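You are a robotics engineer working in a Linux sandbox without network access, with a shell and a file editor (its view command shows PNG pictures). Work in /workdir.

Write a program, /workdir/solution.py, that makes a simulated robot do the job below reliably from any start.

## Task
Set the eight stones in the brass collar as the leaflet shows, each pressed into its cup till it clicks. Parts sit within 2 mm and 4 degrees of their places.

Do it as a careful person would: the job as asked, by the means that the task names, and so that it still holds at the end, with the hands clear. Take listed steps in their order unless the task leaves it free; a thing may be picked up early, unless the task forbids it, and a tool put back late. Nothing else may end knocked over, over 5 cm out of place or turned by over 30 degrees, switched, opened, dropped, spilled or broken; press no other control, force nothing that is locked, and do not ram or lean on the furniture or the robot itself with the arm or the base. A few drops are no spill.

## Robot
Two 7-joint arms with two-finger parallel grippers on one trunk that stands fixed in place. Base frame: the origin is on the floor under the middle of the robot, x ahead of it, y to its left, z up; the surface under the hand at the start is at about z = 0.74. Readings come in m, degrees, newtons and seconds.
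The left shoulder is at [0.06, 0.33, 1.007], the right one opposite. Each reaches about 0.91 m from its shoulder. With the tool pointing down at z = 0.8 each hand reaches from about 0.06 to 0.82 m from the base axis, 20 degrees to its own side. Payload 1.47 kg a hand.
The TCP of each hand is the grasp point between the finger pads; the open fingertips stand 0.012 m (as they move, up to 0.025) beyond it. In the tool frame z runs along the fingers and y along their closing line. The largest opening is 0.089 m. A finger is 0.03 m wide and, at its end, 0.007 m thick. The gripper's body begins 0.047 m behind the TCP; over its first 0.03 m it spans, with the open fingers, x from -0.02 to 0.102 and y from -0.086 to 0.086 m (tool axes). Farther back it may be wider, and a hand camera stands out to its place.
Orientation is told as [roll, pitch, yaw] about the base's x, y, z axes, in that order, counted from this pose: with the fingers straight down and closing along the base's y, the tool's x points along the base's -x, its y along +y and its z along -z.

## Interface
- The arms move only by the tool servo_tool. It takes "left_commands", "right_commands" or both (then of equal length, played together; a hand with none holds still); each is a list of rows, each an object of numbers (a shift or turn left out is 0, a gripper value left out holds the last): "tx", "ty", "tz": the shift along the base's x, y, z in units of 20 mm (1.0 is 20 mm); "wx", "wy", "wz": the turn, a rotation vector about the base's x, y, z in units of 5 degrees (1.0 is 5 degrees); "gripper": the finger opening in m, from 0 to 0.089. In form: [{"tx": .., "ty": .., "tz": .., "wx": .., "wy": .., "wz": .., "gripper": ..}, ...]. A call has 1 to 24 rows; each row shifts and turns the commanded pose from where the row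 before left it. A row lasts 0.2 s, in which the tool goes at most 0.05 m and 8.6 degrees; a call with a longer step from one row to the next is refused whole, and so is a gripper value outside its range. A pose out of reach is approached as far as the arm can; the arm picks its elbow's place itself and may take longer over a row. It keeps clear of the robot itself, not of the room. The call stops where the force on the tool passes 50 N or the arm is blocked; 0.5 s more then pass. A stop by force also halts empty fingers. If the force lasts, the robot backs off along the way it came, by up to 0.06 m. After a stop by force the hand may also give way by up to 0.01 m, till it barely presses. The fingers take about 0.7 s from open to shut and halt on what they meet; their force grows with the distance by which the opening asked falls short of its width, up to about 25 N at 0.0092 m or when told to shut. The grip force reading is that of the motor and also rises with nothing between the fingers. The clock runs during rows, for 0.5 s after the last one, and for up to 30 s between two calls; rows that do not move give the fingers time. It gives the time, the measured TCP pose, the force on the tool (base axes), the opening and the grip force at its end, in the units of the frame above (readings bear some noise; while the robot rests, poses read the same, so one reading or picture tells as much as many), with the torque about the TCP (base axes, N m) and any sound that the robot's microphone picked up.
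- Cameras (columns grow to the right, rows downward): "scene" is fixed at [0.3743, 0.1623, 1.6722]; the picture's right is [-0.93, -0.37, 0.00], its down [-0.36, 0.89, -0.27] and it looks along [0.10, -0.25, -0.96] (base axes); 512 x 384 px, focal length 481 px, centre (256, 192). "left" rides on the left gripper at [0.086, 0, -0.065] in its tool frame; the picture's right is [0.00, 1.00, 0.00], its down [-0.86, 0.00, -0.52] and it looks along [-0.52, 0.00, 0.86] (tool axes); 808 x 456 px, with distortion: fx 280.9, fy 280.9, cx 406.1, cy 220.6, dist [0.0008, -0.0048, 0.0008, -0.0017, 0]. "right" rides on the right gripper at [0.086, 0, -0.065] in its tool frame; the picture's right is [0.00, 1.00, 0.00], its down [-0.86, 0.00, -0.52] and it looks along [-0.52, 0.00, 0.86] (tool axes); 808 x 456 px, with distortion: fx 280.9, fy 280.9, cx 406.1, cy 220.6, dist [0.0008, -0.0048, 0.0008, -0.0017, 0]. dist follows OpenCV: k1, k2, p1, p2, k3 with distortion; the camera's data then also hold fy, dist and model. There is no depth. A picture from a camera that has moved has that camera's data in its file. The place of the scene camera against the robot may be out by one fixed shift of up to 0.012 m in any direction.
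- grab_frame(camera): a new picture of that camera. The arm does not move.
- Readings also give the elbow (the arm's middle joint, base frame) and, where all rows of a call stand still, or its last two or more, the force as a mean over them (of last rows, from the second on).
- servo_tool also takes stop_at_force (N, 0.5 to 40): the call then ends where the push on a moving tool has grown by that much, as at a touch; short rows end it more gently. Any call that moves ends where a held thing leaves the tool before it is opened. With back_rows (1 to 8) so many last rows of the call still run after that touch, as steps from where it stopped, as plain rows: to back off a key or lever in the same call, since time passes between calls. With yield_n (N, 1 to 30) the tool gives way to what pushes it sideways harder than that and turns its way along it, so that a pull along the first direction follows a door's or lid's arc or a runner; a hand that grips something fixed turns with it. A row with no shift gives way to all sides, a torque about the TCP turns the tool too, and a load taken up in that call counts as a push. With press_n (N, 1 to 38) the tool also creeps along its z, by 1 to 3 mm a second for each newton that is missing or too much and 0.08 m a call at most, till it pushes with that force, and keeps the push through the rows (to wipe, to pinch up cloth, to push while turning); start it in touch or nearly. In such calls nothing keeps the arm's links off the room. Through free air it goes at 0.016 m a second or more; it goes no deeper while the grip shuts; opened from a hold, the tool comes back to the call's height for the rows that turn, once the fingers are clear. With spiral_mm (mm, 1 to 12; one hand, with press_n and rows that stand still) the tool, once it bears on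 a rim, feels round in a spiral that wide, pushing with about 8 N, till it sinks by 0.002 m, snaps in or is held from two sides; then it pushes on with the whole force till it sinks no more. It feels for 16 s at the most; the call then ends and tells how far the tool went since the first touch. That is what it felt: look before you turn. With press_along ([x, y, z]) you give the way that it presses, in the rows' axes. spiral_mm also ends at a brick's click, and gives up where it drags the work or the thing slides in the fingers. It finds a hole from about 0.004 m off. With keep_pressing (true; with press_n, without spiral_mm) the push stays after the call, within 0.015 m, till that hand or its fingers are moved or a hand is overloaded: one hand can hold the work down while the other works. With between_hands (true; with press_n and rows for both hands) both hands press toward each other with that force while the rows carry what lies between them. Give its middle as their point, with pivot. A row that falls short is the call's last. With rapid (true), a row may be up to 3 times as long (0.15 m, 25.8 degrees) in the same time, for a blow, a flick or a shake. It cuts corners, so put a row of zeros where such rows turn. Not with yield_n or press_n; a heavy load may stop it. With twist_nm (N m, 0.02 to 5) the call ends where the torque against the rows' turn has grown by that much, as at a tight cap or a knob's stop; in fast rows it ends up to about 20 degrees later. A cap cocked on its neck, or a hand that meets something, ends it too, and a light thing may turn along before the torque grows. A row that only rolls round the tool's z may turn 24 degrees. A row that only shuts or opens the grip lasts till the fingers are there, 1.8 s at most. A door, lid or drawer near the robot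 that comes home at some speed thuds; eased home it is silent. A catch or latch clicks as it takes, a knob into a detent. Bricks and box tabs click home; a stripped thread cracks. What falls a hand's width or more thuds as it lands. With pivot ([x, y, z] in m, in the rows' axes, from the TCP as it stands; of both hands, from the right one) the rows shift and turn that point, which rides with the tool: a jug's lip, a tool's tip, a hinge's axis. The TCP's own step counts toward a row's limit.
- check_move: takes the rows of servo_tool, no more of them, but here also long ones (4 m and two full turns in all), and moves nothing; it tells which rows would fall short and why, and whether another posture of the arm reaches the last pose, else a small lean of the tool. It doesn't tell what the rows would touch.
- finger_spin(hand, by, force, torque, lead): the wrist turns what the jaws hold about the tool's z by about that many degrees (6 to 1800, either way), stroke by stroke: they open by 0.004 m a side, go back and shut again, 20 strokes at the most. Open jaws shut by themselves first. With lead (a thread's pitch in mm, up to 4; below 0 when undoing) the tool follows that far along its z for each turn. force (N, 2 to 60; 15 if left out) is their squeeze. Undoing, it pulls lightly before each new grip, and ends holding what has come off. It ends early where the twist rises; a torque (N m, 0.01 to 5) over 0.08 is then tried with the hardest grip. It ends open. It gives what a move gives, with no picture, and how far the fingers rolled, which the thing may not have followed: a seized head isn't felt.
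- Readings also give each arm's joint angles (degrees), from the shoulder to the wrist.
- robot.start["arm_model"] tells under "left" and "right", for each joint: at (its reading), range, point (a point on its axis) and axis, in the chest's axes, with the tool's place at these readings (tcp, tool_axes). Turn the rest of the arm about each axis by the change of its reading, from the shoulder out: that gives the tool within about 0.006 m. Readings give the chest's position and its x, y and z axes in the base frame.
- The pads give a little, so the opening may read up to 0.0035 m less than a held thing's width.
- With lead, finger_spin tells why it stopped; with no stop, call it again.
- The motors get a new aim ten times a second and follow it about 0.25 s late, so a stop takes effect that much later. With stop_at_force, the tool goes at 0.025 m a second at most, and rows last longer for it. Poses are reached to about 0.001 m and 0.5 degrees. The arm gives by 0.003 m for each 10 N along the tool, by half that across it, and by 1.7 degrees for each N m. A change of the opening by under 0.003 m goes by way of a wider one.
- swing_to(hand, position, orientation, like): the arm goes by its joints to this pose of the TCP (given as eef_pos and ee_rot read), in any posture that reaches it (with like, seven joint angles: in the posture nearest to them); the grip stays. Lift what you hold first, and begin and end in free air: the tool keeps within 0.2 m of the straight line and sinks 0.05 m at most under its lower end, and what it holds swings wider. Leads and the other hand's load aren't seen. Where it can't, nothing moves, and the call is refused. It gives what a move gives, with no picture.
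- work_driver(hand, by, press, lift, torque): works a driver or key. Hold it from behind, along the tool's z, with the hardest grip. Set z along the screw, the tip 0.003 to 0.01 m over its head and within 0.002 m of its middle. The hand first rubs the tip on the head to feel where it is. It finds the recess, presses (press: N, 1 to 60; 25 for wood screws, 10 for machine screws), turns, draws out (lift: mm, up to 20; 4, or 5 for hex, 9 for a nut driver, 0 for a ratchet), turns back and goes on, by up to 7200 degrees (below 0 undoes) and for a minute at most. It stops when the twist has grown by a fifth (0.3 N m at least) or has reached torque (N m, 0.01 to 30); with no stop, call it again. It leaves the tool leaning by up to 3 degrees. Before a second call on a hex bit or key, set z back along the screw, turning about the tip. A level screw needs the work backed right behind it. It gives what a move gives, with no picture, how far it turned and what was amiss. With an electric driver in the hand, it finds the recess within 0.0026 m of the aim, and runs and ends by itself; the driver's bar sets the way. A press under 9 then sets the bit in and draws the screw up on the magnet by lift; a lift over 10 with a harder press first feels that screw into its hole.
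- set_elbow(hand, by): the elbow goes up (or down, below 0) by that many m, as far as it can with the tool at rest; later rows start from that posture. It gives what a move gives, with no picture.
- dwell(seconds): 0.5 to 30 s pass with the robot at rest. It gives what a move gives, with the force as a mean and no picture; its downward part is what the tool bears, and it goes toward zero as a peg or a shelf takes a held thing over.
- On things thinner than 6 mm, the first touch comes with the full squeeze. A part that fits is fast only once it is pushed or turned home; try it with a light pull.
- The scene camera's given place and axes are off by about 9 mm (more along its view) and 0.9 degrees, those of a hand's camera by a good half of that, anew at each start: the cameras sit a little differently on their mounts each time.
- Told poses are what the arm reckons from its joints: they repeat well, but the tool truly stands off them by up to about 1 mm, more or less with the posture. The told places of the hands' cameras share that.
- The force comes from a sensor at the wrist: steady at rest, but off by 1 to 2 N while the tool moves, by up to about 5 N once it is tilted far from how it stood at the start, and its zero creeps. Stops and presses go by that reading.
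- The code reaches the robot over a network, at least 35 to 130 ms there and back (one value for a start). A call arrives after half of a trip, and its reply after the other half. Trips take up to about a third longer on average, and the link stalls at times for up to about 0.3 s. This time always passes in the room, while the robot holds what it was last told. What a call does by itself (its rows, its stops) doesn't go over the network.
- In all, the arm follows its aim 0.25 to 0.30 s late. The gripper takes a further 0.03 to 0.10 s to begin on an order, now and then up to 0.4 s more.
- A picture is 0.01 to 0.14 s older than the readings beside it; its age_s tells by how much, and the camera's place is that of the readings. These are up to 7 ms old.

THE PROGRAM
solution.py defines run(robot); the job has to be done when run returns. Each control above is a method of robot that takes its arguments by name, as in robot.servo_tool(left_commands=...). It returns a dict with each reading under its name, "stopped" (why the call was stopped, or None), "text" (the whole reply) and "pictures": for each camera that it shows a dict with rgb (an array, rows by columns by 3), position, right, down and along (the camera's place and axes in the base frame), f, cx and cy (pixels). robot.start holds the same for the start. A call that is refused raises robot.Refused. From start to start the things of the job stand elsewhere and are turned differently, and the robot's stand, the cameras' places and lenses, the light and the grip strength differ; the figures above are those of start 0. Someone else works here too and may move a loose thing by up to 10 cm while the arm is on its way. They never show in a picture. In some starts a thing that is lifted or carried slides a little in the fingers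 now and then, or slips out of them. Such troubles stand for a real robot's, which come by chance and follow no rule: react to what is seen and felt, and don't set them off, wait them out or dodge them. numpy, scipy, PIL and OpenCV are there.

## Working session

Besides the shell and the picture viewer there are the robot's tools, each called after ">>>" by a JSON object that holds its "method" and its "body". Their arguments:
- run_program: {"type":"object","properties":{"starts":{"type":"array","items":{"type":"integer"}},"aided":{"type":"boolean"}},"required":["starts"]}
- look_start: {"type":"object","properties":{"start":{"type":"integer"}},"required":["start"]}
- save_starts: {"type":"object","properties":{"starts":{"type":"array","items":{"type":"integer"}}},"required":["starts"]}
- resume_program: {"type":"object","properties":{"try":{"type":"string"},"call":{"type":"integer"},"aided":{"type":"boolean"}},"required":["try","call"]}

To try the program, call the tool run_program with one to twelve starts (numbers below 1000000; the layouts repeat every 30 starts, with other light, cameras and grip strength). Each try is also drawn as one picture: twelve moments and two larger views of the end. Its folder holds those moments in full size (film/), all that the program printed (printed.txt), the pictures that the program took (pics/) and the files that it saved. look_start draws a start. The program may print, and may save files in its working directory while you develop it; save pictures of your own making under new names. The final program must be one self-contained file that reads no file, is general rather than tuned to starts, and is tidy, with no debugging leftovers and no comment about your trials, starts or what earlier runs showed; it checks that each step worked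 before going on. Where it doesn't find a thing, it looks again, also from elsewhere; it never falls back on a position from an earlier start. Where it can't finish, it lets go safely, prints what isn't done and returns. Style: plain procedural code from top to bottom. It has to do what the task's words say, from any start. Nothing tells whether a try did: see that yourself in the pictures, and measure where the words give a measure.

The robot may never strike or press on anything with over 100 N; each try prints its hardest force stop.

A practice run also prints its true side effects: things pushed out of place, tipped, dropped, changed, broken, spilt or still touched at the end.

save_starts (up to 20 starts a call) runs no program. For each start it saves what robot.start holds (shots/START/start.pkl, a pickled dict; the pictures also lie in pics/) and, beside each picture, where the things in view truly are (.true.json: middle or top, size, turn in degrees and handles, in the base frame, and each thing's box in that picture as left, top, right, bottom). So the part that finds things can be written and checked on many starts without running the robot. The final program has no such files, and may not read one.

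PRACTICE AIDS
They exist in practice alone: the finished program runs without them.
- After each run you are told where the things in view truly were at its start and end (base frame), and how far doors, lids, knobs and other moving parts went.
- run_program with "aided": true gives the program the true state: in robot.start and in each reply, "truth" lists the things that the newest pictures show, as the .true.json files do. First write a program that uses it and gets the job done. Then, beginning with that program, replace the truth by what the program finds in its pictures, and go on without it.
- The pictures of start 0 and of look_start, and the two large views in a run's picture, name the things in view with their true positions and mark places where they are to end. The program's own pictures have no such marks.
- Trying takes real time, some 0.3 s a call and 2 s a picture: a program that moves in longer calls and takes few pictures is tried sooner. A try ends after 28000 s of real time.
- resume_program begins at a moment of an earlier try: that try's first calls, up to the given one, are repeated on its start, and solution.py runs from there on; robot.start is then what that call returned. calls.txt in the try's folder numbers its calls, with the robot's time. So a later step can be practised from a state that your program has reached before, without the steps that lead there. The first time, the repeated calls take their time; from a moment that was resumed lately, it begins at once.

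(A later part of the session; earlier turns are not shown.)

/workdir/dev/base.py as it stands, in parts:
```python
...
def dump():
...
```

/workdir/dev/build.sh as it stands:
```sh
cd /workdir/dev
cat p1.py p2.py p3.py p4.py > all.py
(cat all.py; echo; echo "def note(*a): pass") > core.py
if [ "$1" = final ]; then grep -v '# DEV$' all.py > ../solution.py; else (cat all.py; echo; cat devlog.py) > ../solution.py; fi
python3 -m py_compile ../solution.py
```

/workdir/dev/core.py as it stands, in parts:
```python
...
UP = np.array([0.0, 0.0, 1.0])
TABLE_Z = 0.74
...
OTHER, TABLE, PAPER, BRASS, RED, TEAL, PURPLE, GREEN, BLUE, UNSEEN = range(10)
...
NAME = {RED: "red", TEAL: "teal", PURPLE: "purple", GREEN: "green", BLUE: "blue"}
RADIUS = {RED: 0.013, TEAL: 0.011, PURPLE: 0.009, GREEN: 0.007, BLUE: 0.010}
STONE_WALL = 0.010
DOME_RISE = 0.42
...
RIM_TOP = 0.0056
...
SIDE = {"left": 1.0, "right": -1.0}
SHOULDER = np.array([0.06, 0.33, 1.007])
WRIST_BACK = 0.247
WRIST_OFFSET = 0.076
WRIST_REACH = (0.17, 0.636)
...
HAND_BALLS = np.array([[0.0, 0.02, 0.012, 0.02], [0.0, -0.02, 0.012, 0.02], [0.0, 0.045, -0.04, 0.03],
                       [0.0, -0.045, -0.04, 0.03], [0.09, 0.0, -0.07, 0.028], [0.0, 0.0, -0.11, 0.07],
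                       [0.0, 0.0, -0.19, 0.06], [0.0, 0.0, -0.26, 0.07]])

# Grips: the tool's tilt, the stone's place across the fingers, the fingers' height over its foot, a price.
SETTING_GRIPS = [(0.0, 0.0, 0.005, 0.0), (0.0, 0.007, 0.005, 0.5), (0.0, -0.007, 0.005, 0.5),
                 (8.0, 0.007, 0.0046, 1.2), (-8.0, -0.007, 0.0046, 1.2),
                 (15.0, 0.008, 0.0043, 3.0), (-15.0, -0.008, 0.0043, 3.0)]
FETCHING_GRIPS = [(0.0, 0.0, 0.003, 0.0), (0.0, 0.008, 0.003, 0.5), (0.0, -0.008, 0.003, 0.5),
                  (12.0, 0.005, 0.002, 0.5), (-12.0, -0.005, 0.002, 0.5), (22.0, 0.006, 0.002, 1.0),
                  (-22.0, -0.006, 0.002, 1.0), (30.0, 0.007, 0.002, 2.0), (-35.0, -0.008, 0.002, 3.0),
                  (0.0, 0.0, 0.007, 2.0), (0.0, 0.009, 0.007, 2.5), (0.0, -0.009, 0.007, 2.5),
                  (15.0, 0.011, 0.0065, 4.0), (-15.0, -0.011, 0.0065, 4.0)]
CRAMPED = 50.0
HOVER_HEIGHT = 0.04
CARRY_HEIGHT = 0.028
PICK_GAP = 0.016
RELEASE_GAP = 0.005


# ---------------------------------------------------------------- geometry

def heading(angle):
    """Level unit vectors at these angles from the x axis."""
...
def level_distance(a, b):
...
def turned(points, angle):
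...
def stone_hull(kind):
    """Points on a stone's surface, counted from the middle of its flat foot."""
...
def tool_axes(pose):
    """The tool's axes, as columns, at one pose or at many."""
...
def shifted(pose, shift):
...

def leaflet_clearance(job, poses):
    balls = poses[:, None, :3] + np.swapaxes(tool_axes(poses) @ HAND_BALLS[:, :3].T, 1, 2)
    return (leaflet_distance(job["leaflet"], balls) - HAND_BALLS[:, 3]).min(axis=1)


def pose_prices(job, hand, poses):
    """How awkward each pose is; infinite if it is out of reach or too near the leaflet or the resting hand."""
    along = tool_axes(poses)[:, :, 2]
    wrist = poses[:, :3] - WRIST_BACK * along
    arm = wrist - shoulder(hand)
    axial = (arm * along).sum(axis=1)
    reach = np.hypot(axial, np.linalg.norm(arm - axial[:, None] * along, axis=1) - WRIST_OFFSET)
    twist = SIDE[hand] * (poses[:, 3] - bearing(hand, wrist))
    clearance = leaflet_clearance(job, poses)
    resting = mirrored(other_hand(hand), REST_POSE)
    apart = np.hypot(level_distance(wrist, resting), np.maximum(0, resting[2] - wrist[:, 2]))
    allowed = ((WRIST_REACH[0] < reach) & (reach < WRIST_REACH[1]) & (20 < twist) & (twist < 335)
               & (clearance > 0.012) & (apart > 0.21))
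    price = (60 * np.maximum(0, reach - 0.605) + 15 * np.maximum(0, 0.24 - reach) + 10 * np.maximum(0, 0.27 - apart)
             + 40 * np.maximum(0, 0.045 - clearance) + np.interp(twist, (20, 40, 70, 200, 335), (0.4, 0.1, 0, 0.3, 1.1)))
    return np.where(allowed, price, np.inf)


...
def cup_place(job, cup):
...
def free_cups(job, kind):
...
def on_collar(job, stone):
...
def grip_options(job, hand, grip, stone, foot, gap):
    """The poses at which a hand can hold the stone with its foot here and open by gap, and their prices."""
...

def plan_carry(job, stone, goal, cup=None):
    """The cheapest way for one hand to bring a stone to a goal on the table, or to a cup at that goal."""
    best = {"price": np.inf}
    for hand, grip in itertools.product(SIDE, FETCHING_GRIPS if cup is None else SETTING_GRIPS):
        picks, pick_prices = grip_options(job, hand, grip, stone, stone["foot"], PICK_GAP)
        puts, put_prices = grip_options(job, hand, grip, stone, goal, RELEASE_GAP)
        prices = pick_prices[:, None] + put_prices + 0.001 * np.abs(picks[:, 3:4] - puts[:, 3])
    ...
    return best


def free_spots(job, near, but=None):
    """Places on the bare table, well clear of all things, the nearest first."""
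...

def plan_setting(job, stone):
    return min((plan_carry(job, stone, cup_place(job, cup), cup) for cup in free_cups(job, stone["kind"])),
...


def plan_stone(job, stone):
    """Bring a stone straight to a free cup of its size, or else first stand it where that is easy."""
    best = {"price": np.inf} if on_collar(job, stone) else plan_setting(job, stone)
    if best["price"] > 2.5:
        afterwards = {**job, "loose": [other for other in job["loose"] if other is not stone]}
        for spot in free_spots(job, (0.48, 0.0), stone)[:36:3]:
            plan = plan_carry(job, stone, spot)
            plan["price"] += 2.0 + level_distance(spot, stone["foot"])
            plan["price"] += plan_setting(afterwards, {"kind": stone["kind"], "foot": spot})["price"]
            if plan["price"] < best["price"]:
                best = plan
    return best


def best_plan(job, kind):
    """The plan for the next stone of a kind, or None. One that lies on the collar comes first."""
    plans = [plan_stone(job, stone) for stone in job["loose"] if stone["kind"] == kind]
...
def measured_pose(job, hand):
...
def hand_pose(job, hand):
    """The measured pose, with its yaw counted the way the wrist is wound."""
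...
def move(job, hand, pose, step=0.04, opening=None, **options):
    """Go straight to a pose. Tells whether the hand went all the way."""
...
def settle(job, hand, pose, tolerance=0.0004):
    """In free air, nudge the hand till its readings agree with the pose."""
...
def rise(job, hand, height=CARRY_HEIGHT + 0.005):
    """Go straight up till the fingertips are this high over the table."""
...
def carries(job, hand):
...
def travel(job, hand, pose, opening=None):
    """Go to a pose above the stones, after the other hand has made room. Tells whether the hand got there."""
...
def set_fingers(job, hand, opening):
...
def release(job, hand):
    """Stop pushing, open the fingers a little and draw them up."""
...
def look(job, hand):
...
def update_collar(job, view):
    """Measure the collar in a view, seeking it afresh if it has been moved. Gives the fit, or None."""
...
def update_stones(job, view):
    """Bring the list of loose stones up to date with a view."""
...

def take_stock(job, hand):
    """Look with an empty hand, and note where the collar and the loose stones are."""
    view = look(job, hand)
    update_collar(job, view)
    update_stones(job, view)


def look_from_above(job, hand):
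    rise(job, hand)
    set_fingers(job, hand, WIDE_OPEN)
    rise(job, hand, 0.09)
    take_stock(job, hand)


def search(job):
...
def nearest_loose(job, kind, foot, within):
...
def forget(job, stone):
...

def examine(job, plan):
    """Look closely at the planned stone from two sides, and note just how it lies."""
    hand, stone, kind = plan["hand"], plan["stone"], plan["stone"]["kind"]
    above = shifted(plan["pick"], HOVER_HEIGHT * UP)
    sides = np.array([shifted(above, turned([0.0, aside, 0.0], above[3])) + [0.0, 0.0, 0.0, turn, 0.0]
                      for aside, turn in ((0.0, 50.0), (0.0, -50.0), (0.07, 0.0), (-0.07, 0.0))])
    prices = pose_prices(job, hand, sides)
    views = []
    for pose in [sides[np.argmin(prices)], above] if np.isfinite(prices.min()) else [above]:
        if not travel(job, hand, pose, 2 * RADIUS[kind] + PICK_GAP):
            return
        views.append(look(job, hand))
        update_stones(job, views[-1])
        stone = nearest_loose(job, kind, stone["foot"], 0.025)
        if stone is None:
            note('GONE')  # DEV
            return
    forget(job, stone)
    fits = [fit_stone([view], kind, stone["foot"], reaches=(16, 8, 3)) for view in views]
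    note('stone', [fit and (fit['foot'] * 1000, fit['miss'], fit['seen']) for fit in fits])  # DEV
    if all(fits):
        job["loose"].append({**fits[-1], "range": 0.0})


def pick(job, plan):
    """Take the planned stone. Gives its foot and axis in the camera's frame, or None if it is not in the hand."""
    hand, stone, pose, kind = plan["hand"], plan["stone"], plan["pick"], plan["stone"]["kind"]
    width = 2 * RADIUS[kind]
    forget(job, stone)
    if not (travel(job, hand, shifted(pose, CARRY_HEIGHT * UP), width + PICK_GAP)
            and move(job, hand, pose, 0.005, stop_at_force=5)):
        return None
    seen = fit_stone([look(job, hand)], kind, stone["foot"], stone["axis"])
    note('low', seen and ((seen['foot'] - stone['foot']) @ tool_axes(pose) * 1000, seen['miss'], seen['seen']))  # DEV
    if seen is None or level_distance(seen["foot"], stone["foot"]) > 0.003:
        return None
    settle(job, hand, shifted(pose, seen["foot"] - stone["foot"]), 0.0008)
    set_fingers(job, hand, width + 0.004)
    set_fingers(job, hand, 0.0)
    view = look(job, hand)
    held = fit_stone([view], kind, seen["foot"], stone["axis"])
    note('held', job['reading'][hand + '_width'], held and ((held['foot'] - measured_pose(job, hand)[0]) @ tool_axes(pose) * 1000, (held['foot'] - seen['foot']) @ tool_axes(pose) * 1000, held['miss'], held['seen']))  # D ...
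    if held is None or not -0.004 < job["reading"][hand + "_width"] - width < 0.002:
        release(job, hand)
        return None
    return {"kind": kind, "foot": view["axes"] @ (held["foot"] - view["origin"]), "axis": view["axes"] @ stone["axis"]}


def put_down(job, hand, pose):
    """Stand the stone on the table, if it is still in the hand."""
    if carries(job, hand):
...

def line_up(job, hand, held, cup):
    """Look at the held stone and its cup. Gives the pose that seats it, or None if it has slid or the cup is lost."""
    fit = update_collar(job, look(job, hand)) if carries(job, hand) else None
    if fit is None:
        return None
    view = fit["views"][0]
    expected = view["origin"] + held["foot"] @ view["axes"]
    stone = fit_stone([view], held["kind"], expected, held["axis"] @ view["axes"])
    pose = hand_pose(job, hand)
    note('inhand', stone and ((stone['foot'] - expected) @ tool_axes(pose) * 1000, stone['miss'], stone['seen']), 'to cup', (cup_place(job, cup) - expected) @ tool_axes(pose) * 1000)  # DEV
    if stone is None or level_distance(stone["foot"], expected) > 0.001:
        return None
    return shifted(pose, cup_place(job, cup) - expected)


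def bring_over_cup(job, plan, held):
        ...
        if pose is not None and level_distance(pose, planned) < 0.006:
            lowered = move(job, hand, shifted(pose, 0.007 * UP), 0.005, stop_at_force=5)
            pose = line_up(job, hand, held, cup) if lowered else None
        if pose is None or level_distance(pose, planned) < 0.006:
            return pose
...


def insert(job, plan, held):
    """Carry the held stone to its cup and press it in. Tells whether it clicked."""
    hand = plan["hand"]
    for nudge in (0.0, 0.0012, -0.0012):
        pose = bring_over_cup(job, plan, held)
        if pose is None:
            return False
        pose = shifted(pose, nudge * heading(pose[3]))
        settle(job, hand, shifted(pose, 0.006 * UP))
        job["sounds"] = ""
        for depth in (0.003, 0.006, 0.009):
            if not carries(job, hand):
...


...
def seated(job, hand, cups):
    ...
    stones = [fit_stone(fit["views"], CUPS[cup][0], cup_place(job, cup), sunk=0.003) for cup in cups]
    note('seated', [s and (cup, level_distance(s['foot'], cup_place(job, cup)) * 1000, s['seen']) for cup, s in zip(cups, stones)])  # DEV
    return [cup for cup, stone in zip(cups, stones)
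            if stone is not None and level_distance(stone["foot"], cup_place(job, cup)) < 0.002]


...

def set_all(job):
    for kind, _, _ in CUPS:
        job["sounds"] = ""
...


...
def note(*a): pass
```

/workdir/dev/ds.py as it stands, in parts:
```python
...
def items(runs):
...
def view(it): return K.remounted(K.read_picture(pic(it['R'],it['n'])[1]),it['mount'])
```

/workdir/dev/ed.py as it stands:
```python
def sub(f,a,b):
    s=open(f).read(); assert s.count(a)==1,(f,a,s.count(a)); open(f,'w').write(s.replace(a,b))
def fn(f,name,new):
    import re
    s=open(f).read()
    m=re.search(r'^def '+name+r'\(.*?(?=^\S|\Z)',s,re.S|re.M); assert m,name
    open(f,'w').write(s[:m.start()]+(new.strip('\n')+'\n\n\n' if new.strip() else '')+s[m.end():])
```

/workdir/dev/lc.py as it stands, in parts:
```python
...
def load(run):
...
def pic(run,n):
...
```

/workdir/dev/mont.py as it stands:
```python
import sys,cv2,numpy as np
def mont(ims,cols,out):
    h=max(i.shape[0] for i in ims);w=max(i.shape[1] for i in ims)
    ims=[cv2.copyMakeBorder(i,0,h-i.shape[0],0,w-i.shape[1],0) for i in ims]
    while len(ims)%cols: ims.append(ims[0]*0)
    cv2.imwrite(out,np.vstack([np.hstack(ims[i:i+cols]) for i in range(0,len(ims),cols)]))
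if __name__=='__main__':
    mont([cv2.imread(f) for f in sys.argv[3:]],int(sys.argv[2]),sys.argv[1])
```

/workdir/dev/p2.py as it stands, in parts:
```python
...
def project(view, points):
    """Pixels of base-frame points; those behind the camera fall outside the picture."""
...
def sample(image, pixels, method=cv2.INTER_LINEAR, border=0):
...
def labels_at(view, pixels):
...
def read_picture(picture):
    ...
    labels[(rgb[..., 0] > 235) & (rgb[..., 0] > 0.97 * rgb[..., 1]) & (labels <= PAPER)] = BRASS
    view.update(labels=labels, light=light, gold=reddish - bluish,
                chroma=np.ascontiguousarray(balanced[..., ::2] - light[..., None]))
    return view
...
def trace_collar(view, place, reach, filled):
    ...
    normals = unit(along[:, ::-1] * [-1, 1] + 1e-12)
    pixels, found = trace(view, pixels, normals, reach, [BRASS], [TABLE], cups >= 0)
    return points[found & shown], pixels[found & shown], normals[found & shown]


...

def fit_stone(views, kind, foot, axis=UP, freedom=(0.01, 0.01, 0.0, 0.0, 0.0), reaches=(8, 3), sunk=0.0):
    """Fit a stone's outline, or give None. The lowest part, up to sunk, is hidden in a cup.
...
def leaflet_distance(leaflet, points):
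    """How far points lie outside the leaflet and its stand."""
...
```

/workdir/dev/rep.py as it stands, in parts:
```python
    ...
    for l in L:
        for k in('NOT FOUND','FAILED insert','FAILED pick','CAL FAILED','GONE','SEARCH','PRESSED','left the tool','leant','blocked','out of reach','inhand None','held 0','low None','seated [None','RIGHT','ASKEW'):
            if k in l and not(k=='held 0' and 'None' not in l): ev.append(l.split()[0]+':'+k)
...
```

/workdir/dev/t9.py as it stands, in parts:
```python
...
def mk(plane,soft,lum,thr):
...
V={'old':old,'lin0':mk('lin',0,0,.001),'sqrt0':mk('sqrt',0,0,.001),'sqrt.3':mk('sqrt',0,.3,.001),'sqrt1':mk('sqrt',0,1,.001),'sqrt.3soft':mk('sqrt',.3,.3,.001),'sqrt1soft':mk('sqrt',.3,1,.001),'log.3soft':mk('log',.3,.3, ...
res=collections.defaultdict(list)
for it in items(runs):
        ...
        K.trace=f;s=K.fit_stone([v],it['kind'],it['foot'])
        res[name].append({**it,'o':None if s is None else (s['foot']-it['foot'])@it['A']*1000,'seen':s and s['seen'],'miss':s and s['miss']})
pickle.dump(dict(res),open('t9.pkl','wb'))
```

```bash
cd /workdir/dev; sed -i "s/(s\['foot'\]-it\['foot'\])@it\['A'\]\*1000/(s['foot']-v['origin'])@it['A']*(95\/((s['foot']-v['origin'])@it['A'])[2])/" t9.py; python3 t9.py; python3 t9b.py
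```

```text
old         38 220 inhand mean [0.21 0.18] sd [0.38 0.4 ] max [1.95 1.11] low 0.08 0.76 y 0.14 0.54 seen [[0.5, 0.82], [0.42, 0.62], [0.22, 0.42]]
lin0        13 245 inhand mean [0.23 0.16] sd [0.38 0.3 ] max [1.96 1.04] low 0.04 0.76 y 0.12 0.32 seen [[0.68, 0.91], [0.52, 0.75], [0.3, 0.52]]
sqrt0       5 253 inhand mean [0.28 0.2 ] sd [0.33 0.39] max [1.82 0.97] low -0.02 0.74 y 0.12 0.39 seen [[0.65, 0.92], [0.45, 0.72], [0.25, 0.48]]
sqrt.3      8 250 inhand mean [0.11 0.08] sd [0.3  0.21] max [1.89 0.81] low -0.04 0.78 y 0.07 0.25 seen [[0.65, 0.92], [0.52, 0.85], [0.3, 0.6]]
sqrt1       11 247 inhand mean [0.05 0.03] sd [0.29 0.16] max [1.61 0.55] low -0.05 0.77 y 0.08 0.23 seen [[0.55, 0.88], [0.52, 0.82], [0.25, 0.57]]
sqrt.3soft  4 254 inhand mean [0.15 0.04] sd [0.28 0.17] max [1.71 0.49] low -0.04 0.77 y 0.07 0.19 seen [[0.7, 0.98], [0.7, 0.9], [0.55, 0.9]]
sqrt1soft   7 251 inhand mean [0.12 0.01] sd [0.27 0.15] max [1.54 0.46] low -0.04 0.77 y 0.08 0.25 seen [[0.6, 0.91], [0.6, 0.85], [0.6, 0.88]]
log.3soft   0 258 inhand mean [0.29 0.16] sd [0.33 0.39] max [1.95 1.59] low -0.12 0.77 y 0.1 0.28 seen [[0.48, 0.92], [0.57, 0.85], [0.3, 0.72]]
```

```bash
cd /workdir/dev; python3 - <<'E'
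s=open('t9.py').read()
a=s.index('def mk(');b=s.index('res=coll')
s=s[:a]+'''def mk(lum,soft):
    def trace(view,pixels,normals,reach,inside,outside,is_rim=False):
        steps=np.arange(-reach-6.,reach+6.1,.25);lines=pixels[:,None]+normals[:,None]*steps[:,None]
        border=-20*gaussian_filter1d((K.labels_at(view,lines)==inside[0]).astype(float),8,axis=1,order=1)
        b=np.sqrt(K.sample(view['bal'],lines)+1e-3)
        b=b-(1-lum)*b.mean(axis=2,keepdims=True)
        slope=np.linalg.norm(gaussian_filter1d(b,2.5,axis=1,order=1),axis=2)
        score=border*(border>.4) if reach>3 else slope*(soft+np.maximum(border,0))
        peaks=(score>=np.roll(score,1,1))&(score>=np.roll(score,-1,1))
        score=score*peaks*(np.abs(steps)<=reach)
        return pixels+normals*steps[score.argmax(1),None],score.max(1)>0
    return trace
V={f'{l} {s}':mk(l,s) for l in(.3,1) for s in(.1,.5,5)}
'''+s[b:]
open('t9.py','w').write(s)
E
python3 t9.py; python3 t9b.py
```

```text
0.3 0.1     0 258 inhand mean [0.26 0.42] sd [0.68 1.29] max [3.24 3.69] low -0.02 0.74 y 0.4 2.21 seen [[0.42, 0.88], [0.3, 0.8], [0.3, 0.64]]
0.3 0.5     0 258 inhand mean [0.31 0.39] sd [0.63 1.26] max [2.71 4.02] low -0.04 0.73 y 0.33 1.88 seen [[0.5, 0.92], [0.35, 0.85], [0.22, 0.76]]
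0.3 5       0 258 inhand mean [0.29 0.3 ] sd [0.56 1.21] max [2.32 3.8 ] low -0.04 0.75 y 0.22 1.61 seen [[0.6, 0.95], [0.38, 0.88], [0.25, 0.86]]
1 0.1       0 258 inhand mean [0.2  0.33] sd [0.62 1.21] max [2.81 3.7 ] low -0.04 0.75 y 0.24 1.58 seen [[0.6, 0.92], [0.35, 0.81], [0.3, 0.66]]
1 0.5       0 258 inhand mean [0.25 0.3 ] sd [0.58 1.17] max [2.51 3.62] low -0.06 0.75 y 0.19 1.39 seen [[0.57, 0.95], [0.48, 0.85], [0.28, 0.76]]
1 5         0 258 inhand mean [0.27 0.27] sd [0.5  1.19] max [2.35 3.57] low -0.06 0.76 y 0.16 1.34 seen [[0.57, 0.95], [0.55, 0.88], [0.25, 0.82]]
```

```bash
cd /workdir/dev; rm -f a.png; cat > t10.py <<'E'
from ds import *
import cv2
from mont import mont
PAL=np.array([[0,0,0],[90,130,90],[255,255,255],[220,170,30],[255,0,0],[0,220,220],[170,0,220],[0,200,0],[0,0,255],[99,99,99]],np.uint8)
r=list(pickle.load(open('t9.pkl','rb')).values())[-1]
H={(x['R'],x['g']):x['o'] for x in r if x['what']=='held'}
c=[(np.abs(x['o']-H[x['R'],x['g']]).max(),i) for i,x in enumerate(r) if x['what']=='inhand' and (x['R'],x['g']) in H]
c.sort(reverse=True)
print([(r[i]['R'][8:],r[i]['n'],round(float(e),1)) for e,i in c[:24]])
a,b=[],[]
for e,i in c[:24:4]:
    x=r[i];v=view(x);im=pic(x['R'],x['n'])[1]['rgb']
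    f=v['origin']+x['A']@x['o']/95*((x['foot']-v['origin'])@x['A'])[2]
    for src,dst in((np.clip(im*1.5,0,255).astype(np.uint8),a),(PAL[v['labels']],b)):
        z=cv2.resize(src[225:335,350:460,::-1],None,fx=2.3,fy=2.3,interpolation=cv2.INTER_NEAREST)
        for ft,col in((x['foot'],(255,255,255)),(f,(0,0,255))):
            cv2.polylines(z,[cv2.convexHull(((K.project(v,ft+K.stone_hull(x['kind']))-[349.5,224.5])*2.3).astype(np.int32))],True,col,1)
        dst.append(z)
mont(a+b,len(a),'a.png')
E
python3 t10.py
```

```text
[('008_start17', 208, 3.6), ('008_start17', 380, 3.5), ('008_start23', 564, 3.4), ('008_start23', 411, 3.3), ('008_start23', 361, 3.0), ('008_start23', 238, 2.7), ('008_start23', 438, 2.7), ('008_start23', 384, 2.7), ('008_start23', 311, 2.6), ('008_start17', 229, 2.4), ('008_start23', 129, 2.3), ('008_start23', 288, 2.3), ('008_start23', 537, 2.2), ('008_start17', 99, 2.2), ('008_start23', 463, 2.2), ('008_start1', 64, 2.0), ('008_start23', 152, 2.0), ('008_start23', 336, 1.9), ('008_start23', 489, 1.9), ('008_start23', 104, 1.6), ('008_start23', 263, 1.3), ('008_start23', 513, 1.3), ('008_start23', 179, 1.3), ('008_start17', 405, 0.6)]
```

View /workdir/dev/a.png

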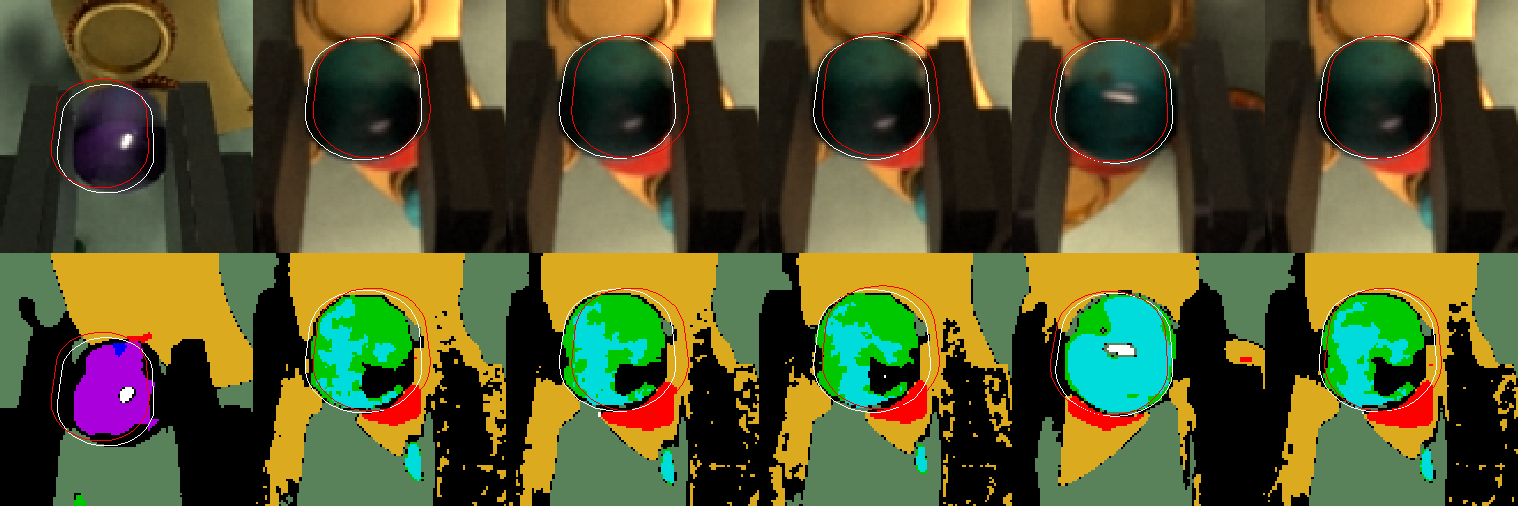

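```bash
cd /workdir/dev; rm -f a.png; python3 - <<'E'
from ed import *
sub('p2.py','''    view.update(labels=labels, light=light, gold=reddish - bluish,
''','''    view.update(labels=labels, tones=np.sqrt(balanced), gold=reddish - bluish,
''')
fn('p2.py','trace','''
def scan_lines(pixels, normals, reach):
    """Lines of quarter-pixel steps across an expected edge, running 4 pixels past the reach."""
    return pixels[:, None] + normals[:, None] * np.arange(-reach - 4.0, reach + 4.1, 0.25)[:, None]


def steepness(image, lines):
    return np.linalg.norm(gaussian_filter1d(sample(image, lines), 2.5, axis=1, order=1), axis=2)


def highest_peaks(lines, score, allowed=True):
    """The pixel and the height of the highest peak of the score on each line."""
    peaks = (score * (allowed & (score >= np.roll(score, 1, axis=1)) & (score >= np.roll(score, -1, axis=1))))[:, 16:-16]
    return lines[np.arange(len(lines)), 16 + peaks.argmax(axis=1)], peaks.max(axis=1)
''')
sub('p2.py','''    pixels, found = trace(view, pixels, normals, reach, [BRASS], [TABLE], cups >= 0)
    return points[found & shown], pixels[found & shown], normals[found & shown]
''','''    lines = scan_lines(pixels, normals, reach)
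    inside, outside = (labels_at(view, lines + step * normals[:, None]) for step in (-2.0, 2.5))
    paleness = 12 * gaussian_filter1d(sample(view["gold"], lines), 4, axis=1, order=2, truncate=6, mode="nearest")
    on_rim = cups[:, None] >= 0
    allowed = (inside == BRASS) & np.where(on_rim, np.isin(outside, [BRASS, RED]), outside == TABLE)
    pixels, heights = highest_peaks(lines, np.where(on_rim, paleness, steepness(view["chroma"], lines)), allowed)
    found = shown & (heights > 0.004)
    return points[found], pixels[found], normals[found]
''')
fn('p2.py','fit_stone','''
def outline_merit(view, kind, pixels, normals):
    """How well outlines (one to a row) follow an edge, and have the stone's colour inside but not outside."""
    step = sample(view["tones"], pixels + 1.2 * normals) - sample(view["tones"], pixels - 1.2 * normals)
    inside, outside = ((labels_at(view, pixels + out * normals) == kind).mean(axis=-1) for out in (-4.0, 3.0))
    return np.sqrt(np.linalg.norm(step, axis=-1)).mean(axis=-1) + WL[0] * (inside - outside)


WL = [0.15, 2]  # DEV


def fit_stone(views, kind, foot, axis=UP, reach=(8, 8), freedom=(0.01, 0.01, 0.0, 0.0, 0.0), sunk=0.0):
    """Fit a stone's outline within reach (pixels across and down) of a guess.

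    freedom tells how far its foot may shift and its axis lean (radians). Its lowest part, up to sunk, is hidden.
    """
    hull = np.maximum(stone_hull(kind), [-1.0, -1.0, sunk])
    normals = heading(np.arange(0.0, 360.0, 9.0))[:, :2]
    stance = Rotation.align_vectors([axis], [UP])[0]

    def posed(scaled):
        values = scaled * freedom
        return foot + values[:3], stance * Rotation.from_rotvec([values[3], values[4], 0.0])

    def outlines(scaled):
        place, turn = posed(scaled)
        clouds = [project(view, place + turn.apply(hull)) for view in views]
        return np.array([cloud[np.argmax(cloud @ normals.T, axis=0)] for cloud in clouds])

    def misses(scaled, edges):
        return ((outlines(scaled) - edges) * normals).sum(axis=2).ravel()

    def residuals(scaled, edges):
        miss = misses(scaled, edges)
        return np.append(miss / (1 + (miss / 0.7) ** 2) ** 0.3, 0.5 * scaled)

    scaled = np.zeros(5)
    for across, down in (reach, (0, 0)):
        shifts = np.mgrid[-across:across + 1, -down:down + 1].T.reshape(-1, 1, 2)
        edges = []
        for view, pixels in zip(views, outlines(scaled)):
            lines = scan_lines(pixels + shifts[outline_merit(view, kind, pixels + shifts, normals).argmax()], normals, WL[1])
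            edges.append(highest_peaks(lines, steepness(view["tones"], lines))[0])
        scaled = least_squares(residuals, scaled, args=(edges,), x_scale="jac", max_nfev=15).x
    place, turn = posed(scaled)
    seen = list(zip(views, outlines(scaled)))
    return {"kind": kind, "foot": place, "axis": turn.apply(UP), "miss": np.abs(misses(scaled, edges)).mean(),
            "merit": np.mean([outline_merit(view, kind, pixels, normals) for view, pixels in seen]),
            "cover": min(np.mean(labels_at(view, np.linspace(pixels, pixels.mean(axis=0), 5)[1:4]) == kind)
                         for view, pixels in seen)}
''')
E
sh build.sh; cat > t9.py <<'E'
from ds import *
import collections,sys
runs=sorted(glob.glob('../runs/00[678]_*'))
V={f'{a} {b}':[a,b] for a in(0.0,.08,.2,.4) for b in (1.5,2.5)}
res=collections.defaultdict(list);H={}
for it in items(runs):
    v=view(it)
    for name,f in V.items():
        K.WL[:]=f;key=name,it['R'],it['g']
        if it['what']=='inhand' and key in H: s=K.fit_stone([v],it['kind'],v['origin']+H[key]@v['axes'],reach=(1,8))
        else: s=K.fit_stone([v],it['kind'],it['foot'])
        if it['what']=='held': H[key]=v['axes']@(s['foot']-v['origin'])
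        o=(s['foot']-v['origin'])@it['A']
        res[name].append({**it,'o':o*95/o[2],'seen':s['cover'],'miss':s['miss']})
pickle.dump(dict(res),open('t9.pkl','wb'))
E
python3 t9.py; python3 t9b.py
```

```text
0.0 1.5     0 258 inhand mean [ 0.31 -0.02] sd [0.82 0.15] max [4.17 0.53] low -0.02 0.76 y 0.08 0.32 seen [[0.88, 0.98], [0.9, 0.97], [0.29, 0.86]]
0.0 2.5     0 258 inhand mean [ 0.32 -0.  ] sd [0.83 0.16] max [4.69 0.61] low -0.06 0.77 y 0.09 0.3 seen [[0.88, 0.98], [0.89, 0.97], [0.29, 0.85]]
0.08 1.5    0 258 inhand mean [ 0.23 -0.02] sd [0.68 0.16] max [4.19 0.53] low -0.02 0.76 y 0.08 0.32 seen [[0.88, 0.98], [0.9, 0.97], [0.29, 0.86]]
0.08 2.5    0 258 inhand mean [ 0.23 -0.  ] sd [0.63 0.16] max [4.09 0.61] low -0.06 0.77 y 0.09 0.3 seen [[0.88, 0.98], [0.89, 0.97], [0.29, 0.86]]
0.2 1.5     0 258 inhand mean [ 0.12 -0.02] sd [0.26 0.16] max [1.58 0.53] low -0.02 0.77 y 0.08 0.32 seen [[0.88, 0.98], [0.9, 0.97], [0.29, 0.87]]
0.2 2.5     0 258 inhand mean [ 0.12 -0.01] sd [0.27 0.16] max [1.82 0.61] low -0.05 0.77 y 0.09 0.3 seen [[0.88, 0.98], [0.89, 0.97], [0.3, 0.86]]
0.4 1.5     0 258 inhand mean [ 0.12 -0.02] sd [0.26 0.15] max [1.58 0.53] low -0.02 0.77 y 0.08 0.32 seen [[0.88, 0.98], [0.9, 0.97], [0.29, 0.87]]
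0.4 2.5     0 258 inhand mean [ 0.12 -0.01] sd [0.27 0.16] max [1.82 0.61] low -0.05 0.77 y 0.09 0.3 seen [[0.88, 0.98], [0.89, 0.97], [0.3, 0.86]]
```

```bash
cd /workdir/dev; python3 - <<'E'
from ed import *
s=open('p1.py').read()
a=s.index('# Grips:');b=s.index('CRAMPED')
s=s[:a]+'''# Grips: the tool's tilt, the stone's place across the fingers, the fingers' height over its foot, a price.
SETTING_GRIPS = [(0.0, 0.0, 0.005, 0.0), (0.0, 0.007, 0.005, 0.5), (0.0, -0.007, 0.005, 0.5),
                 (8.0, 0.007, 0.0046, 1.2), (-8.0, -0.007, 0.0046, 1.2),
                 (15.0, 0.008, 0.0043, 3.0), (-15.0, -0.008, 0.0043, 3.0)]
FETCHING_GRIPS = [(0.0, 0.0, 0.0025, 0.0), (0.0, 0.009, 0.0025, 0.5), (0.0, -0.009, 0.0025, 0.5),
                  (0.0, 0.0, 0.0047, 1.0), (0.0, 0.011, 0.0047, 1.5), (0.0, -0.011, 0.0047, 1.5),
                  (0.0, 0.0, 0.0067, 2.0), (0.0, 0.011, 0.0067, 2.5), (0.0, -0.011, 0.0067, 2.5),
                  (12.0, 0.005, 0.002, 0.5), (-12.0, -0.005, 0.002, 0.5),
                  (15.0, 0.011, 0.0063, 4.0), (-15.0, -0.011, 0.0063, 4.0),
                  (22.0, 0.006, 0.002, 1.0), (-22.0, -0.006, 0.002, 1.0),
                  (30.0, 0.007, 0.002, 2.0), (-35.0, -0.008, 0.002, 3.0)]
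# A fallen stone is taken with a corner of the fingers and put down with the tool tilted far over.
# That turns it from its dome on to its side, and from its side on to its foot.
DOME_DOWN_GRIP = (18.0, -0.007, 0.0015, 0.0)
ON_SIDE_GRIP = (0.0, -0.01, -0.0045, 0.0)  # its height counts from the stone's axis
TIPPED_GRIP = (-62.0, -0.012, 0.001, 0.0)
'''+s[b:]
open('p1.py','w').write(s)
fn('p1.py','stone_hull','''
def stone_hull(kind, axis=UP):
    """Points on a stone whose dome faces along axis, counted from its foot: the spot that it stands over."""
    radius = RADIUS[kind] - 0.0002
    dome = np.radians(np.arange(0.0, 91.0, 10.0))
    profile = [(radius - 0.0006, 0.0), (radius, 0.0006),
               *zip(radius * np.cos(dome), STONE_WALL + DOME_RISE * RADIUS[kind] * np.sin(dome))]
    hull = np.vstack([r * heading(np.arange(0.0, 360.0, 7.5)) + (z - STONE_WALL / 2) * UP for r, z in profile])
    hull = Rotation.from_euler("yz", [np.arccos(np.clip(axis[2], -1, 1)), np.arctan2(axis[1], axis[0])]).apply(hull)
    return hull - hull[:, 2].min() * UP
''')
sub('p2.py','WL = [0.15, 2]  # DEV\n\n\n','')
sub('p2.py','WL[0]','0.3')
fn('p2.py','fit_stone','''
def fit_stone(views, kind, foot, axis=UP, reach=(8, 8), free=(1, 1, 0), sunk=0.0):
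    """Shift a stone along the free axes till its outline fits, within reach (pixels across and down) of the guess.

    Its lowest part, up to sunk, is hidden. Gives also the mean miss in pixels, and the share that has its colour.
    """
    hull = np.maximum(stone_hull(kind, axis), [-1.0, -1.0, sunk])
    normals = heading(np.arange(0.0, 360.0, 9.0))[:, :2]

    def outlines(shift):
        clouds = [project(view, foot + shift * free + hull) for view in views]
        return np.array([cloud[np.argmax(cloud @ normals.T, axis=0)] for cloud in clouds])

    def misses(shift, edges):
        return ((outlines(shift) - edges) * normals).sum(axis=2).ravel()

    def residuals(shift, edges):
        miss = misses(shift, edges)
        return np.append(miss / (1 + (miss / 0.7) ** 2) ** 0.3, 50 * shift)

    shift = np.zeros(3)
    for across, down in (reach, (0, 0)):
        offsets = np.mgrid[-across:across + 1, -down:down + 1].T.reshape(-1, 1, 2)
        edges = []
        for view, pixels in zip(views, outlines(shift)):
            best = offsets[outline_merit(view, kind, pixels + offsets, normals).argmax()]
            lines = scan_lines(pixels + best, normals, 2)
            edges.append(highest_peaks(lines, steepness(view["tones"], lines))[0])
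        shift = least_squares(residuals, shift, args=(edges,), x_scale=0.002, max_nfev=15).x
    cover = np.mean([labels_at(view, np.linspace(pixels, pixels.mean(axis=0), 5)[1:4]) == kind
                     for view, pixels in zip(views, outlines(shift))])
    return {"kind": kind, "foot": foot + shift * free, "axis": axis, "cover": cover,
            "miss": np.abs(misses(shift, edges)).mean()}


def fit_lie(views, kind, foot, leeway):
    """Fit a stone that stands on its foot, lies on its side or rests on its dome, up to leeway over the table."""
    def fit(axis):
        stone = fit_stone(views, kind, foot, axis, (14, 14), (1, 1, len(views) > 1))
        height = np.clip(stone["foot"][2], TABLE_Z, TABLE_Z + leeway)
        stone["doubt"] = stone["miss"] + 200 * abs(stone["foot"][2] - height) + 0.1 * (axis[2] < 1)
        stone["dz"] = stone["foot"][2] - TABLE_Z  # DEV
        stone["foot"][2] = height
        return stone

    stones = [fit(UP)]
    if stones[0]["doubt"] > 0.6:
        stones += [fit(axis) for axis in (-UP, *heading(np.arange(0.0, 360.0, 12.0)))]
    note('lie', [(s['axis'], s['miss'], s['dz'] * 1000, s['doubt']) for s in [stones[0], *sorted(stones[1:], key=lambda s: s['doubt'])[:1]]], stones[0]['cover'])  # DEV
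    return min(stones, key=lambda stone: stone["doubt"])
''')
fn('p3.py','leaflet_clearance','''
def hand_balls(poses):
    return poses[:, None, :3] + np.swapaxes(tool_axes(poses) @ HAND_BALLS[:, :3].T, 1, 2)


def leaflet_clearance(job, poses):
    return (leaflet_distance(job["leaflet"], hand_balls(poses)) - HAND_BALLS[:, 3]).min(axis=1)
''')
sub('p3.py','''    allowed = ((WRIST_REACH[0] < reach) & (reach < WRIST_REACH[1]) & (20 < twist) & (twist < 335)
               & (clearance > 0.012) & (apart > 0.21))
''','''    jutting = np.maximum(0, (np.abs(hand_balls(poses)[..., 1]) + HAND_BALLS[:, 3]).max(axis=1) - ROBOT_HALF_WIDTH)
    allowed = ((WRIST_REACH[0] < reach) & (reach < WRIST_REACH[1]) & (clearance > 0.012) & (apart > 0.21)
               & np.where(np.abs(poses[:, 4]) < 40, (20 < twist) & (twist < 335), (45 < twist) & (twist < 100)))
''')
sub('p3.py','    return np.where(allowed, price, np.inf)','    return np.where(allowed, price + 12 * jutting, np.inf)')
sub('p1.py','WRIST_BACK =','ROBOT_HALF_WIDTH = 0.39\nWRIST_BACK =')
fn('p3.py','plan_carry','''
def plan_carry(job, stone, goal, grips, put_grip=None):
    """The cheapest way for one hand to bring a stone to a goal, with one of these grips."""
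    best = {"price": np.inf}
    axis = stone.get("axis", UP)
    for hand, grip in itertools.product(SIDE, grips):
        picks, pick_prices = grip_options(job, hand, grip, stone, stone["foot"], PICK_GAP)
        puts, put_prices = grip_options(job, hand, put_grip or grip, stone, goal, RELEASE_GAP)
        if axis[2] == 0:
            askew = np.degrees(np.arccos(np.clip(-heading(picks[:, 3]) @ axis, -1, 1)))
            pick_prices += 0.1 * np.abs((askew + 45) % 90 - 45) + 1.0 * (np.abs(askew - 90) < 45)
            pick_prices[(askew > 10) & (put_grip is not None)] = np.inf
        prices = pick_prices[:, None] + put_prices + 0.001 * np.abs(picks[:, 3:4] - puts[:, 3])
        prices += grip[3] + 0.3 * (hand != job["busy"])
        pick, put = np.unravel_index(np.argmin(prices), prices.shape)
        if prices[pick, put] < best["price"]:
            best = {"price": prices[pick, put], "hand": hand, "grip": grip, "stone": stone, "cup": None,
                    "pick": picks[pick], "put": puts[put]}
    return best
''')
fn('p3.py','plan_setting','''
def cheapest(plans):
    return min(plans, key=lambda plan: plan["price"], default={"price": np.inf})


def plan_setting(job, stone):
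    return cheapest({**plan_carry(job, stone, cup_place(job, cup), SETTING_GRIPS), "cup": cup}
                    for cup in free_cups(job, stone["kind"]))


def plan_stop_over(job, stone, grips, put_grip=None):
    """Bring a stone to a free place on the table from which it is easily set."""
    afterwards = {**job, "loose": [other for other in job["loose"] if other is not stone]}
    plans = []
    for spot in free_spots(job, (0.48, 0.0), stone)[:48:4]:
        plans.append(plan_carry(job, stone, spot, grips, put_grip))
        plans[-1]["price"] += 2.0 + level_distance(spot, stone["foot"])
        plans[-1]["price"] += plan_setting(afterwards, {"kind": stone["kind"], "foot": spot})["price"]
    return cheapest(plans)
''')
fn('p3.py','plan_stone','''
def plan_stone(job, stone):
    """Set a stone, or tip it toward its foot if it has fallen over; where that is hard, fetch it out first."""
    radius, upright = RADIUS[stone["kind"]], stone.get("axis", UP)[2]
    if on_collar(job, stone):
        plan = {"price": np.inf}
    elif upright > 0:
        plan = plan_setting(job, stone)
    else:
        grip = DOME_DOWN_GRIP if upright < 0 else tuple(np.add(ON_SIDE_GRIP, [0.0, 0.0, radius, 0.0]))
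        plan = plan_stop_over(job, stone, [grip], TIPPED_GRIP)
    if plan["price"] < (2.5 if upright > 0 else CRAMPED):
        return plan
    grips = [grip for grip in FETCHING_GRIPS if upright != 0 or grip[2] < radius - 0.002]
    return cheapest([plan, plan_stop_over(job, stone, grips)])
''')
fn('p4.py','examine','''
def examine(job, plan):
    """Look closely at the planned stone from three sides, and note just how it lies."""
    hand, stone, kind = plan["hand"], plan["stone"], plan["stone"]["kind"]
    above = shifted(plan["pick"], HOVER_HEIGHT * UP)
    sides = np.array([shifted(above, turned([0.0, aside, 0.0], above[3])) + [0.0, 0.0, 0.0, turn, 0.0]
                      for aside, turn in ((0.09, 0.0), (-0.09, 0.0), (0.0, 60.0), (0.0, -60.0))])
    prices = pose_prices(job, hand, sides) + [0.0, 0.0, 0.4, 0.4]
    views = []
    for pose in [*(sides[side] for side in np.argsort(prices)[:2] if np.isfinite(prices[side])), above]:
        travel(job, hand, pose, 2 * RADIUS[kind] + PICK_GAP)
        views.append(take_stock(job, hand))
        stone = nearest_loose(job, kind, stone["foot"], 0.01 if views[1:] else 0.03)
        if stone is None:
            note('GONE')  # DEV
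            return
    fit = fit_lie(views, kind, stone["foot"], RIM_TOP * on_collar(job, stone))
    if fit["cover"] < 0.4:
        note('PHANTOM')  # DEV
        forget(job, stone)
    elif fit["doubt"] < 1.6:
        stone.update(foot=fit["foot"], axis=fit["axis"], range=0.0)
''')
fn('p4.py','take_stock','''
def take_stock(job, hand):
    """Look with an empty hand, and note where the loose stones are. Gives the view."""
    view = look(job, hand)
    update_stones(job, view)
    return view


def look_round(job, hand):
    """Look with an empty hand, and note where the collar and the loose stones are."""
    view = look(job, hand)
    update_collar(job, view)
    update_stones(job, view)
''')
s=open('p4.py').read()
s=s.replace('''    rise(job, hand, 0.09)
    take_stock(job, hand)''','''    rise(job, hand, 0.09)
    look_round(job, hand)''').replace('''            take_stock(job, hand)
            if all_found''','''            look_round(job, hand)
            if all_found''').replace('''        views.append(take_stock(job, hand))
''','''        views.append(look(job, hand))
        update_stones(job, views[-1])
''')
open('p4.py','w').write(s)
fn('p4.py','take_stock','')
fn('p4.py','pick','''
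def pick(job, plan):
    """Take the planned stone. Gives its foot and the TCP in the camera's frame, or None if it is not in the hand."""
    hand, stone, pose, kind = plan["hand"], plan["stone"], plan["pick"], plan["stone"]["kind"]
    width = 2 * RADIUS[kind]
    forget(job, stone)
    if not (travel(job, hand, shifted(pose, CARRY_HEIGHT * UP), width + PICK_GAP)
            and move(job, hand, pose, 0.005, stop_at_force=5)):
        return None
    seen = fit_stone([look(job, hand)], kind, stone["foot"], stone["axis"])
    note('low', (seen['foot'] - stone['foot']) @ tool_axes(pose) * 1000, seen['miss'], seen['cover'])  # DEV
    if seen["cover"] < 0.4 or level_distance(seen["foot"], stone["foot"]) > 0.003:
        return None
    settle(job, hand, shifted(pose, seen["foot"] - stone["foot"]), 0.0008)
    set_fingers(job, hand, width + 0.004)
    set_fingers(job, hand, 0.0)
    view = look(job, hand)
    held = fit_stone([view], kind, seen["foot"], stone["axis"])
    note('held', job['reading'][hand + '_width'], (held['foot'] - measured_pose(job, hand)[0]) @ tool_axes(pose) * 1000, (held['foot'] - seen['foot']) @ tool_axes(pose) * 1000, held['miss'], held['cover'])  # DEV
    by_its_wall = -0.004 < job["reading"][hand + "_width"] - width < 0.002
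    if not carries(job, hand) or not (by_its_wall or plan["cup"] is None):
        release(job, hand)
        return None
    foot, tcp = (np.array([held["foot"], measured_pose(job, hand)[0]]) - view["origin"]) @ view["axes"].T
    return {"kind": kind, "foot": foot, "tcp": tcp}
''')
fn('p4.py','line_up','''
def line_up(job, hand, held, cup):
    """Look at the held stone, which may have slid down, and at its cup. Gives the pose that seats it, or None."""
    if not carries(job, hand):
        return None
    view = look(job, hand)
    fit = update_collar(job, view)
    if fit is None:
        return None
    pose = np.append(view["origin"] + held["tcp"] @ view["axes"], hand_pose(job, hand)[3:])
    gripped = fit["views"][0]["origin"] + held["foot"] @ fit["views"][0]["axes"]
    stone = fit_stone(fit["views"], held["kind"], gripped, reach=(1, 8), free=(0, 0, 1))
    note('inhand', (stone['foot'] - gripped)[2] * 1000, stone['miss'], stone['cover'], 'to cup', (cup_place(job, cup) - stone['foot']) @ tool_axes(pose) * 1000)  # DEV
    return shifted(pose, cup_place(job, cup) - stone["foot"])
''')
sub('p4.py','''            lowered = move(job, hand, shifted(pose, 0.007 * UP), 0.005, stop_at_force=5)
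            pose = line_up(job, hand, held, cup) if lowered else None
''','''            move(job, hand, shifted(pose, 0.007 * UP), 0.005, stop_at_force=5)
            pose = line_up(job, hand, held, cup)
''')
sub('p4.py','''        if pose is None:
            return False
        pose = shifted(pose, nudge * heading(pose[3]))
        settle(job, hand, shifted(pose, 0.006 * UP))
        job["sounds"] = ""
''','''        if pose is None or "snap" in job["sounds"]:
            return "snap" in job["sounds"]
        pose = shifted(pose, nudge * heading(pose[3]))
        settle(job, hand, shifted(pose, 0.006 * UP))
''')
sub('p4.py','''    hand = plan["hand"]
    for nudge in''','''    hand, job["sounds"] = plan["hand"], ""
    for nudge in''')
sub('p4.py',"[s and (cup, level_distance(s['foot'], cup_place(job, cup)) * 1000, s['seen'])","[(cup, level_distance(s['foot'], cup_place(job, cup)) * 1000, s['miss'], s['cover'])")
sub('p4.py','if stone is not None and level_distance(stone["foot"], cup_place','if stone["cover"] > 0.3 and level_distance(stone["foot"], cup_place')
sub('p4.py','''            set_all(job)
''','''            mischief(job)  # DEV
            set_all(job)
''')
E
cat > mis.py <<'E'

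def mischief(job):
    """dev only: tip stones over / drop them on the collar"""
    import random
    rnd=random.Random(int(abs(job['collar'][0])*1e6))
    def ready(kind):
        for _ in range(4):
            p=best_plan(job,kind)
            if p is None: return None
            if 'axis' in p['stone']: return p['stone']
            examine(job,p)
    def carry(p):
        if np.isfinite(p['price']) and pick(job,p) is not None: put_down(job,p['hand'],p['put'])
        look_from_above(job,job['busy'])
    for kind,what in MODE:
        s=ready(kind)
        if s is None: continue
        note('MISCHIEF',NAME[kind],what)
        if what in('side','dome'):
            p=plan_stop_over(job,s,[(16.,-.002,.0012,0.)],TIPPED_GRIP);carry(p)
            if what=='dome':
                s=nearest_loose(job,kind,p['put'][:3],.08)
                if s is None: continue
                examine(job,plan_stone(job,s));s=nearest_loose(job,kind,p['put'][:3],.08)
                if s is None or s.get('axis',UP)[2]!=0: continue
                p=plan_stone({**job,'loose':[o for o in job['loose'] if o is not s]},{**s,'axis':-s['axis']});p['stone']=s;carry(p)
        else:
            goal=cup_place(job,what)+[rnd.uniform(-1,1)*SPREAD,rnd.uniform(-1,1)*SPREAD,.022]
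            p=plan_carry(job,s,goal,SETTING_GRIPS)
            if np.isfinite(p['price']) and pick(job,p) is not None:
                travel(job,p['hand'],p['put']);release(job,p['hand'])
            look_from_above(job,job['busy'])
    note('MISCHIEF over')
E
cat > build.sh <<'E'
cd /workdir/dev
cat p1.py p2.py p3.py p4.py > all.py
(cat all.py; echo; echo "def note(*a): pass") > core.py
if [ "$1" = final ]; then grep -v '# DEV$' all.py > ../solution.py; else (cat all.py; echo; cat devlog.py mis.py; echo "MODE=[$1]"; echo "SPREAD=${2:-0.008}") > ../solution.py; fi
python3 -m py_compile ../solution.py
E
sed -i "s/'RIGHT','ASKEW'/'PHANTOM','MISCHIEF'/" rep.py
sh build.sh "(RED,'dome'),(TEAL,'side'),(GREEN,'dome')"; python3 t7.py | cut -c1-110 | awk 'NR%4==0'
```

```text
3 8 vp ...... r1.6 r0.4 l1.4 l0.2 r1.5 r0.6 l1.7 l0.4  1s
7 8 vp ...... r0.1 r0.2 r0.4 r0.2 l0.4 l0.7 r1.0 r0.3  1s
11 8 vp ...... r0.0 l0.5 r1.4 r0.1 l0.4 l0.8 r1.4 l0.9  1s
15 8 vp ...... l0.6 l0.2 l2.5t8 l0.1 r2.9>l0.8 l0.6 r4.4t-22>l1.2 l0.7  9s
19 8 vp ...... r0.0 r0.1 l0.8 l0.4 r0.8 l1.1 l1.5 l0.4  1s
23 8 vp ...... l2.3t-8 r2.6>l0.5 r4.7t12>l0.8 r2.6>l0.5 l4.6t-22>l0.9 l0.6 r4.4>l1.9t-8 l0.2  17s
27 8 vp ...... r0.0 r0.4 l0.6 l0.2 r0.6 r0.7 l1.7t8 l0.4  1s
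```

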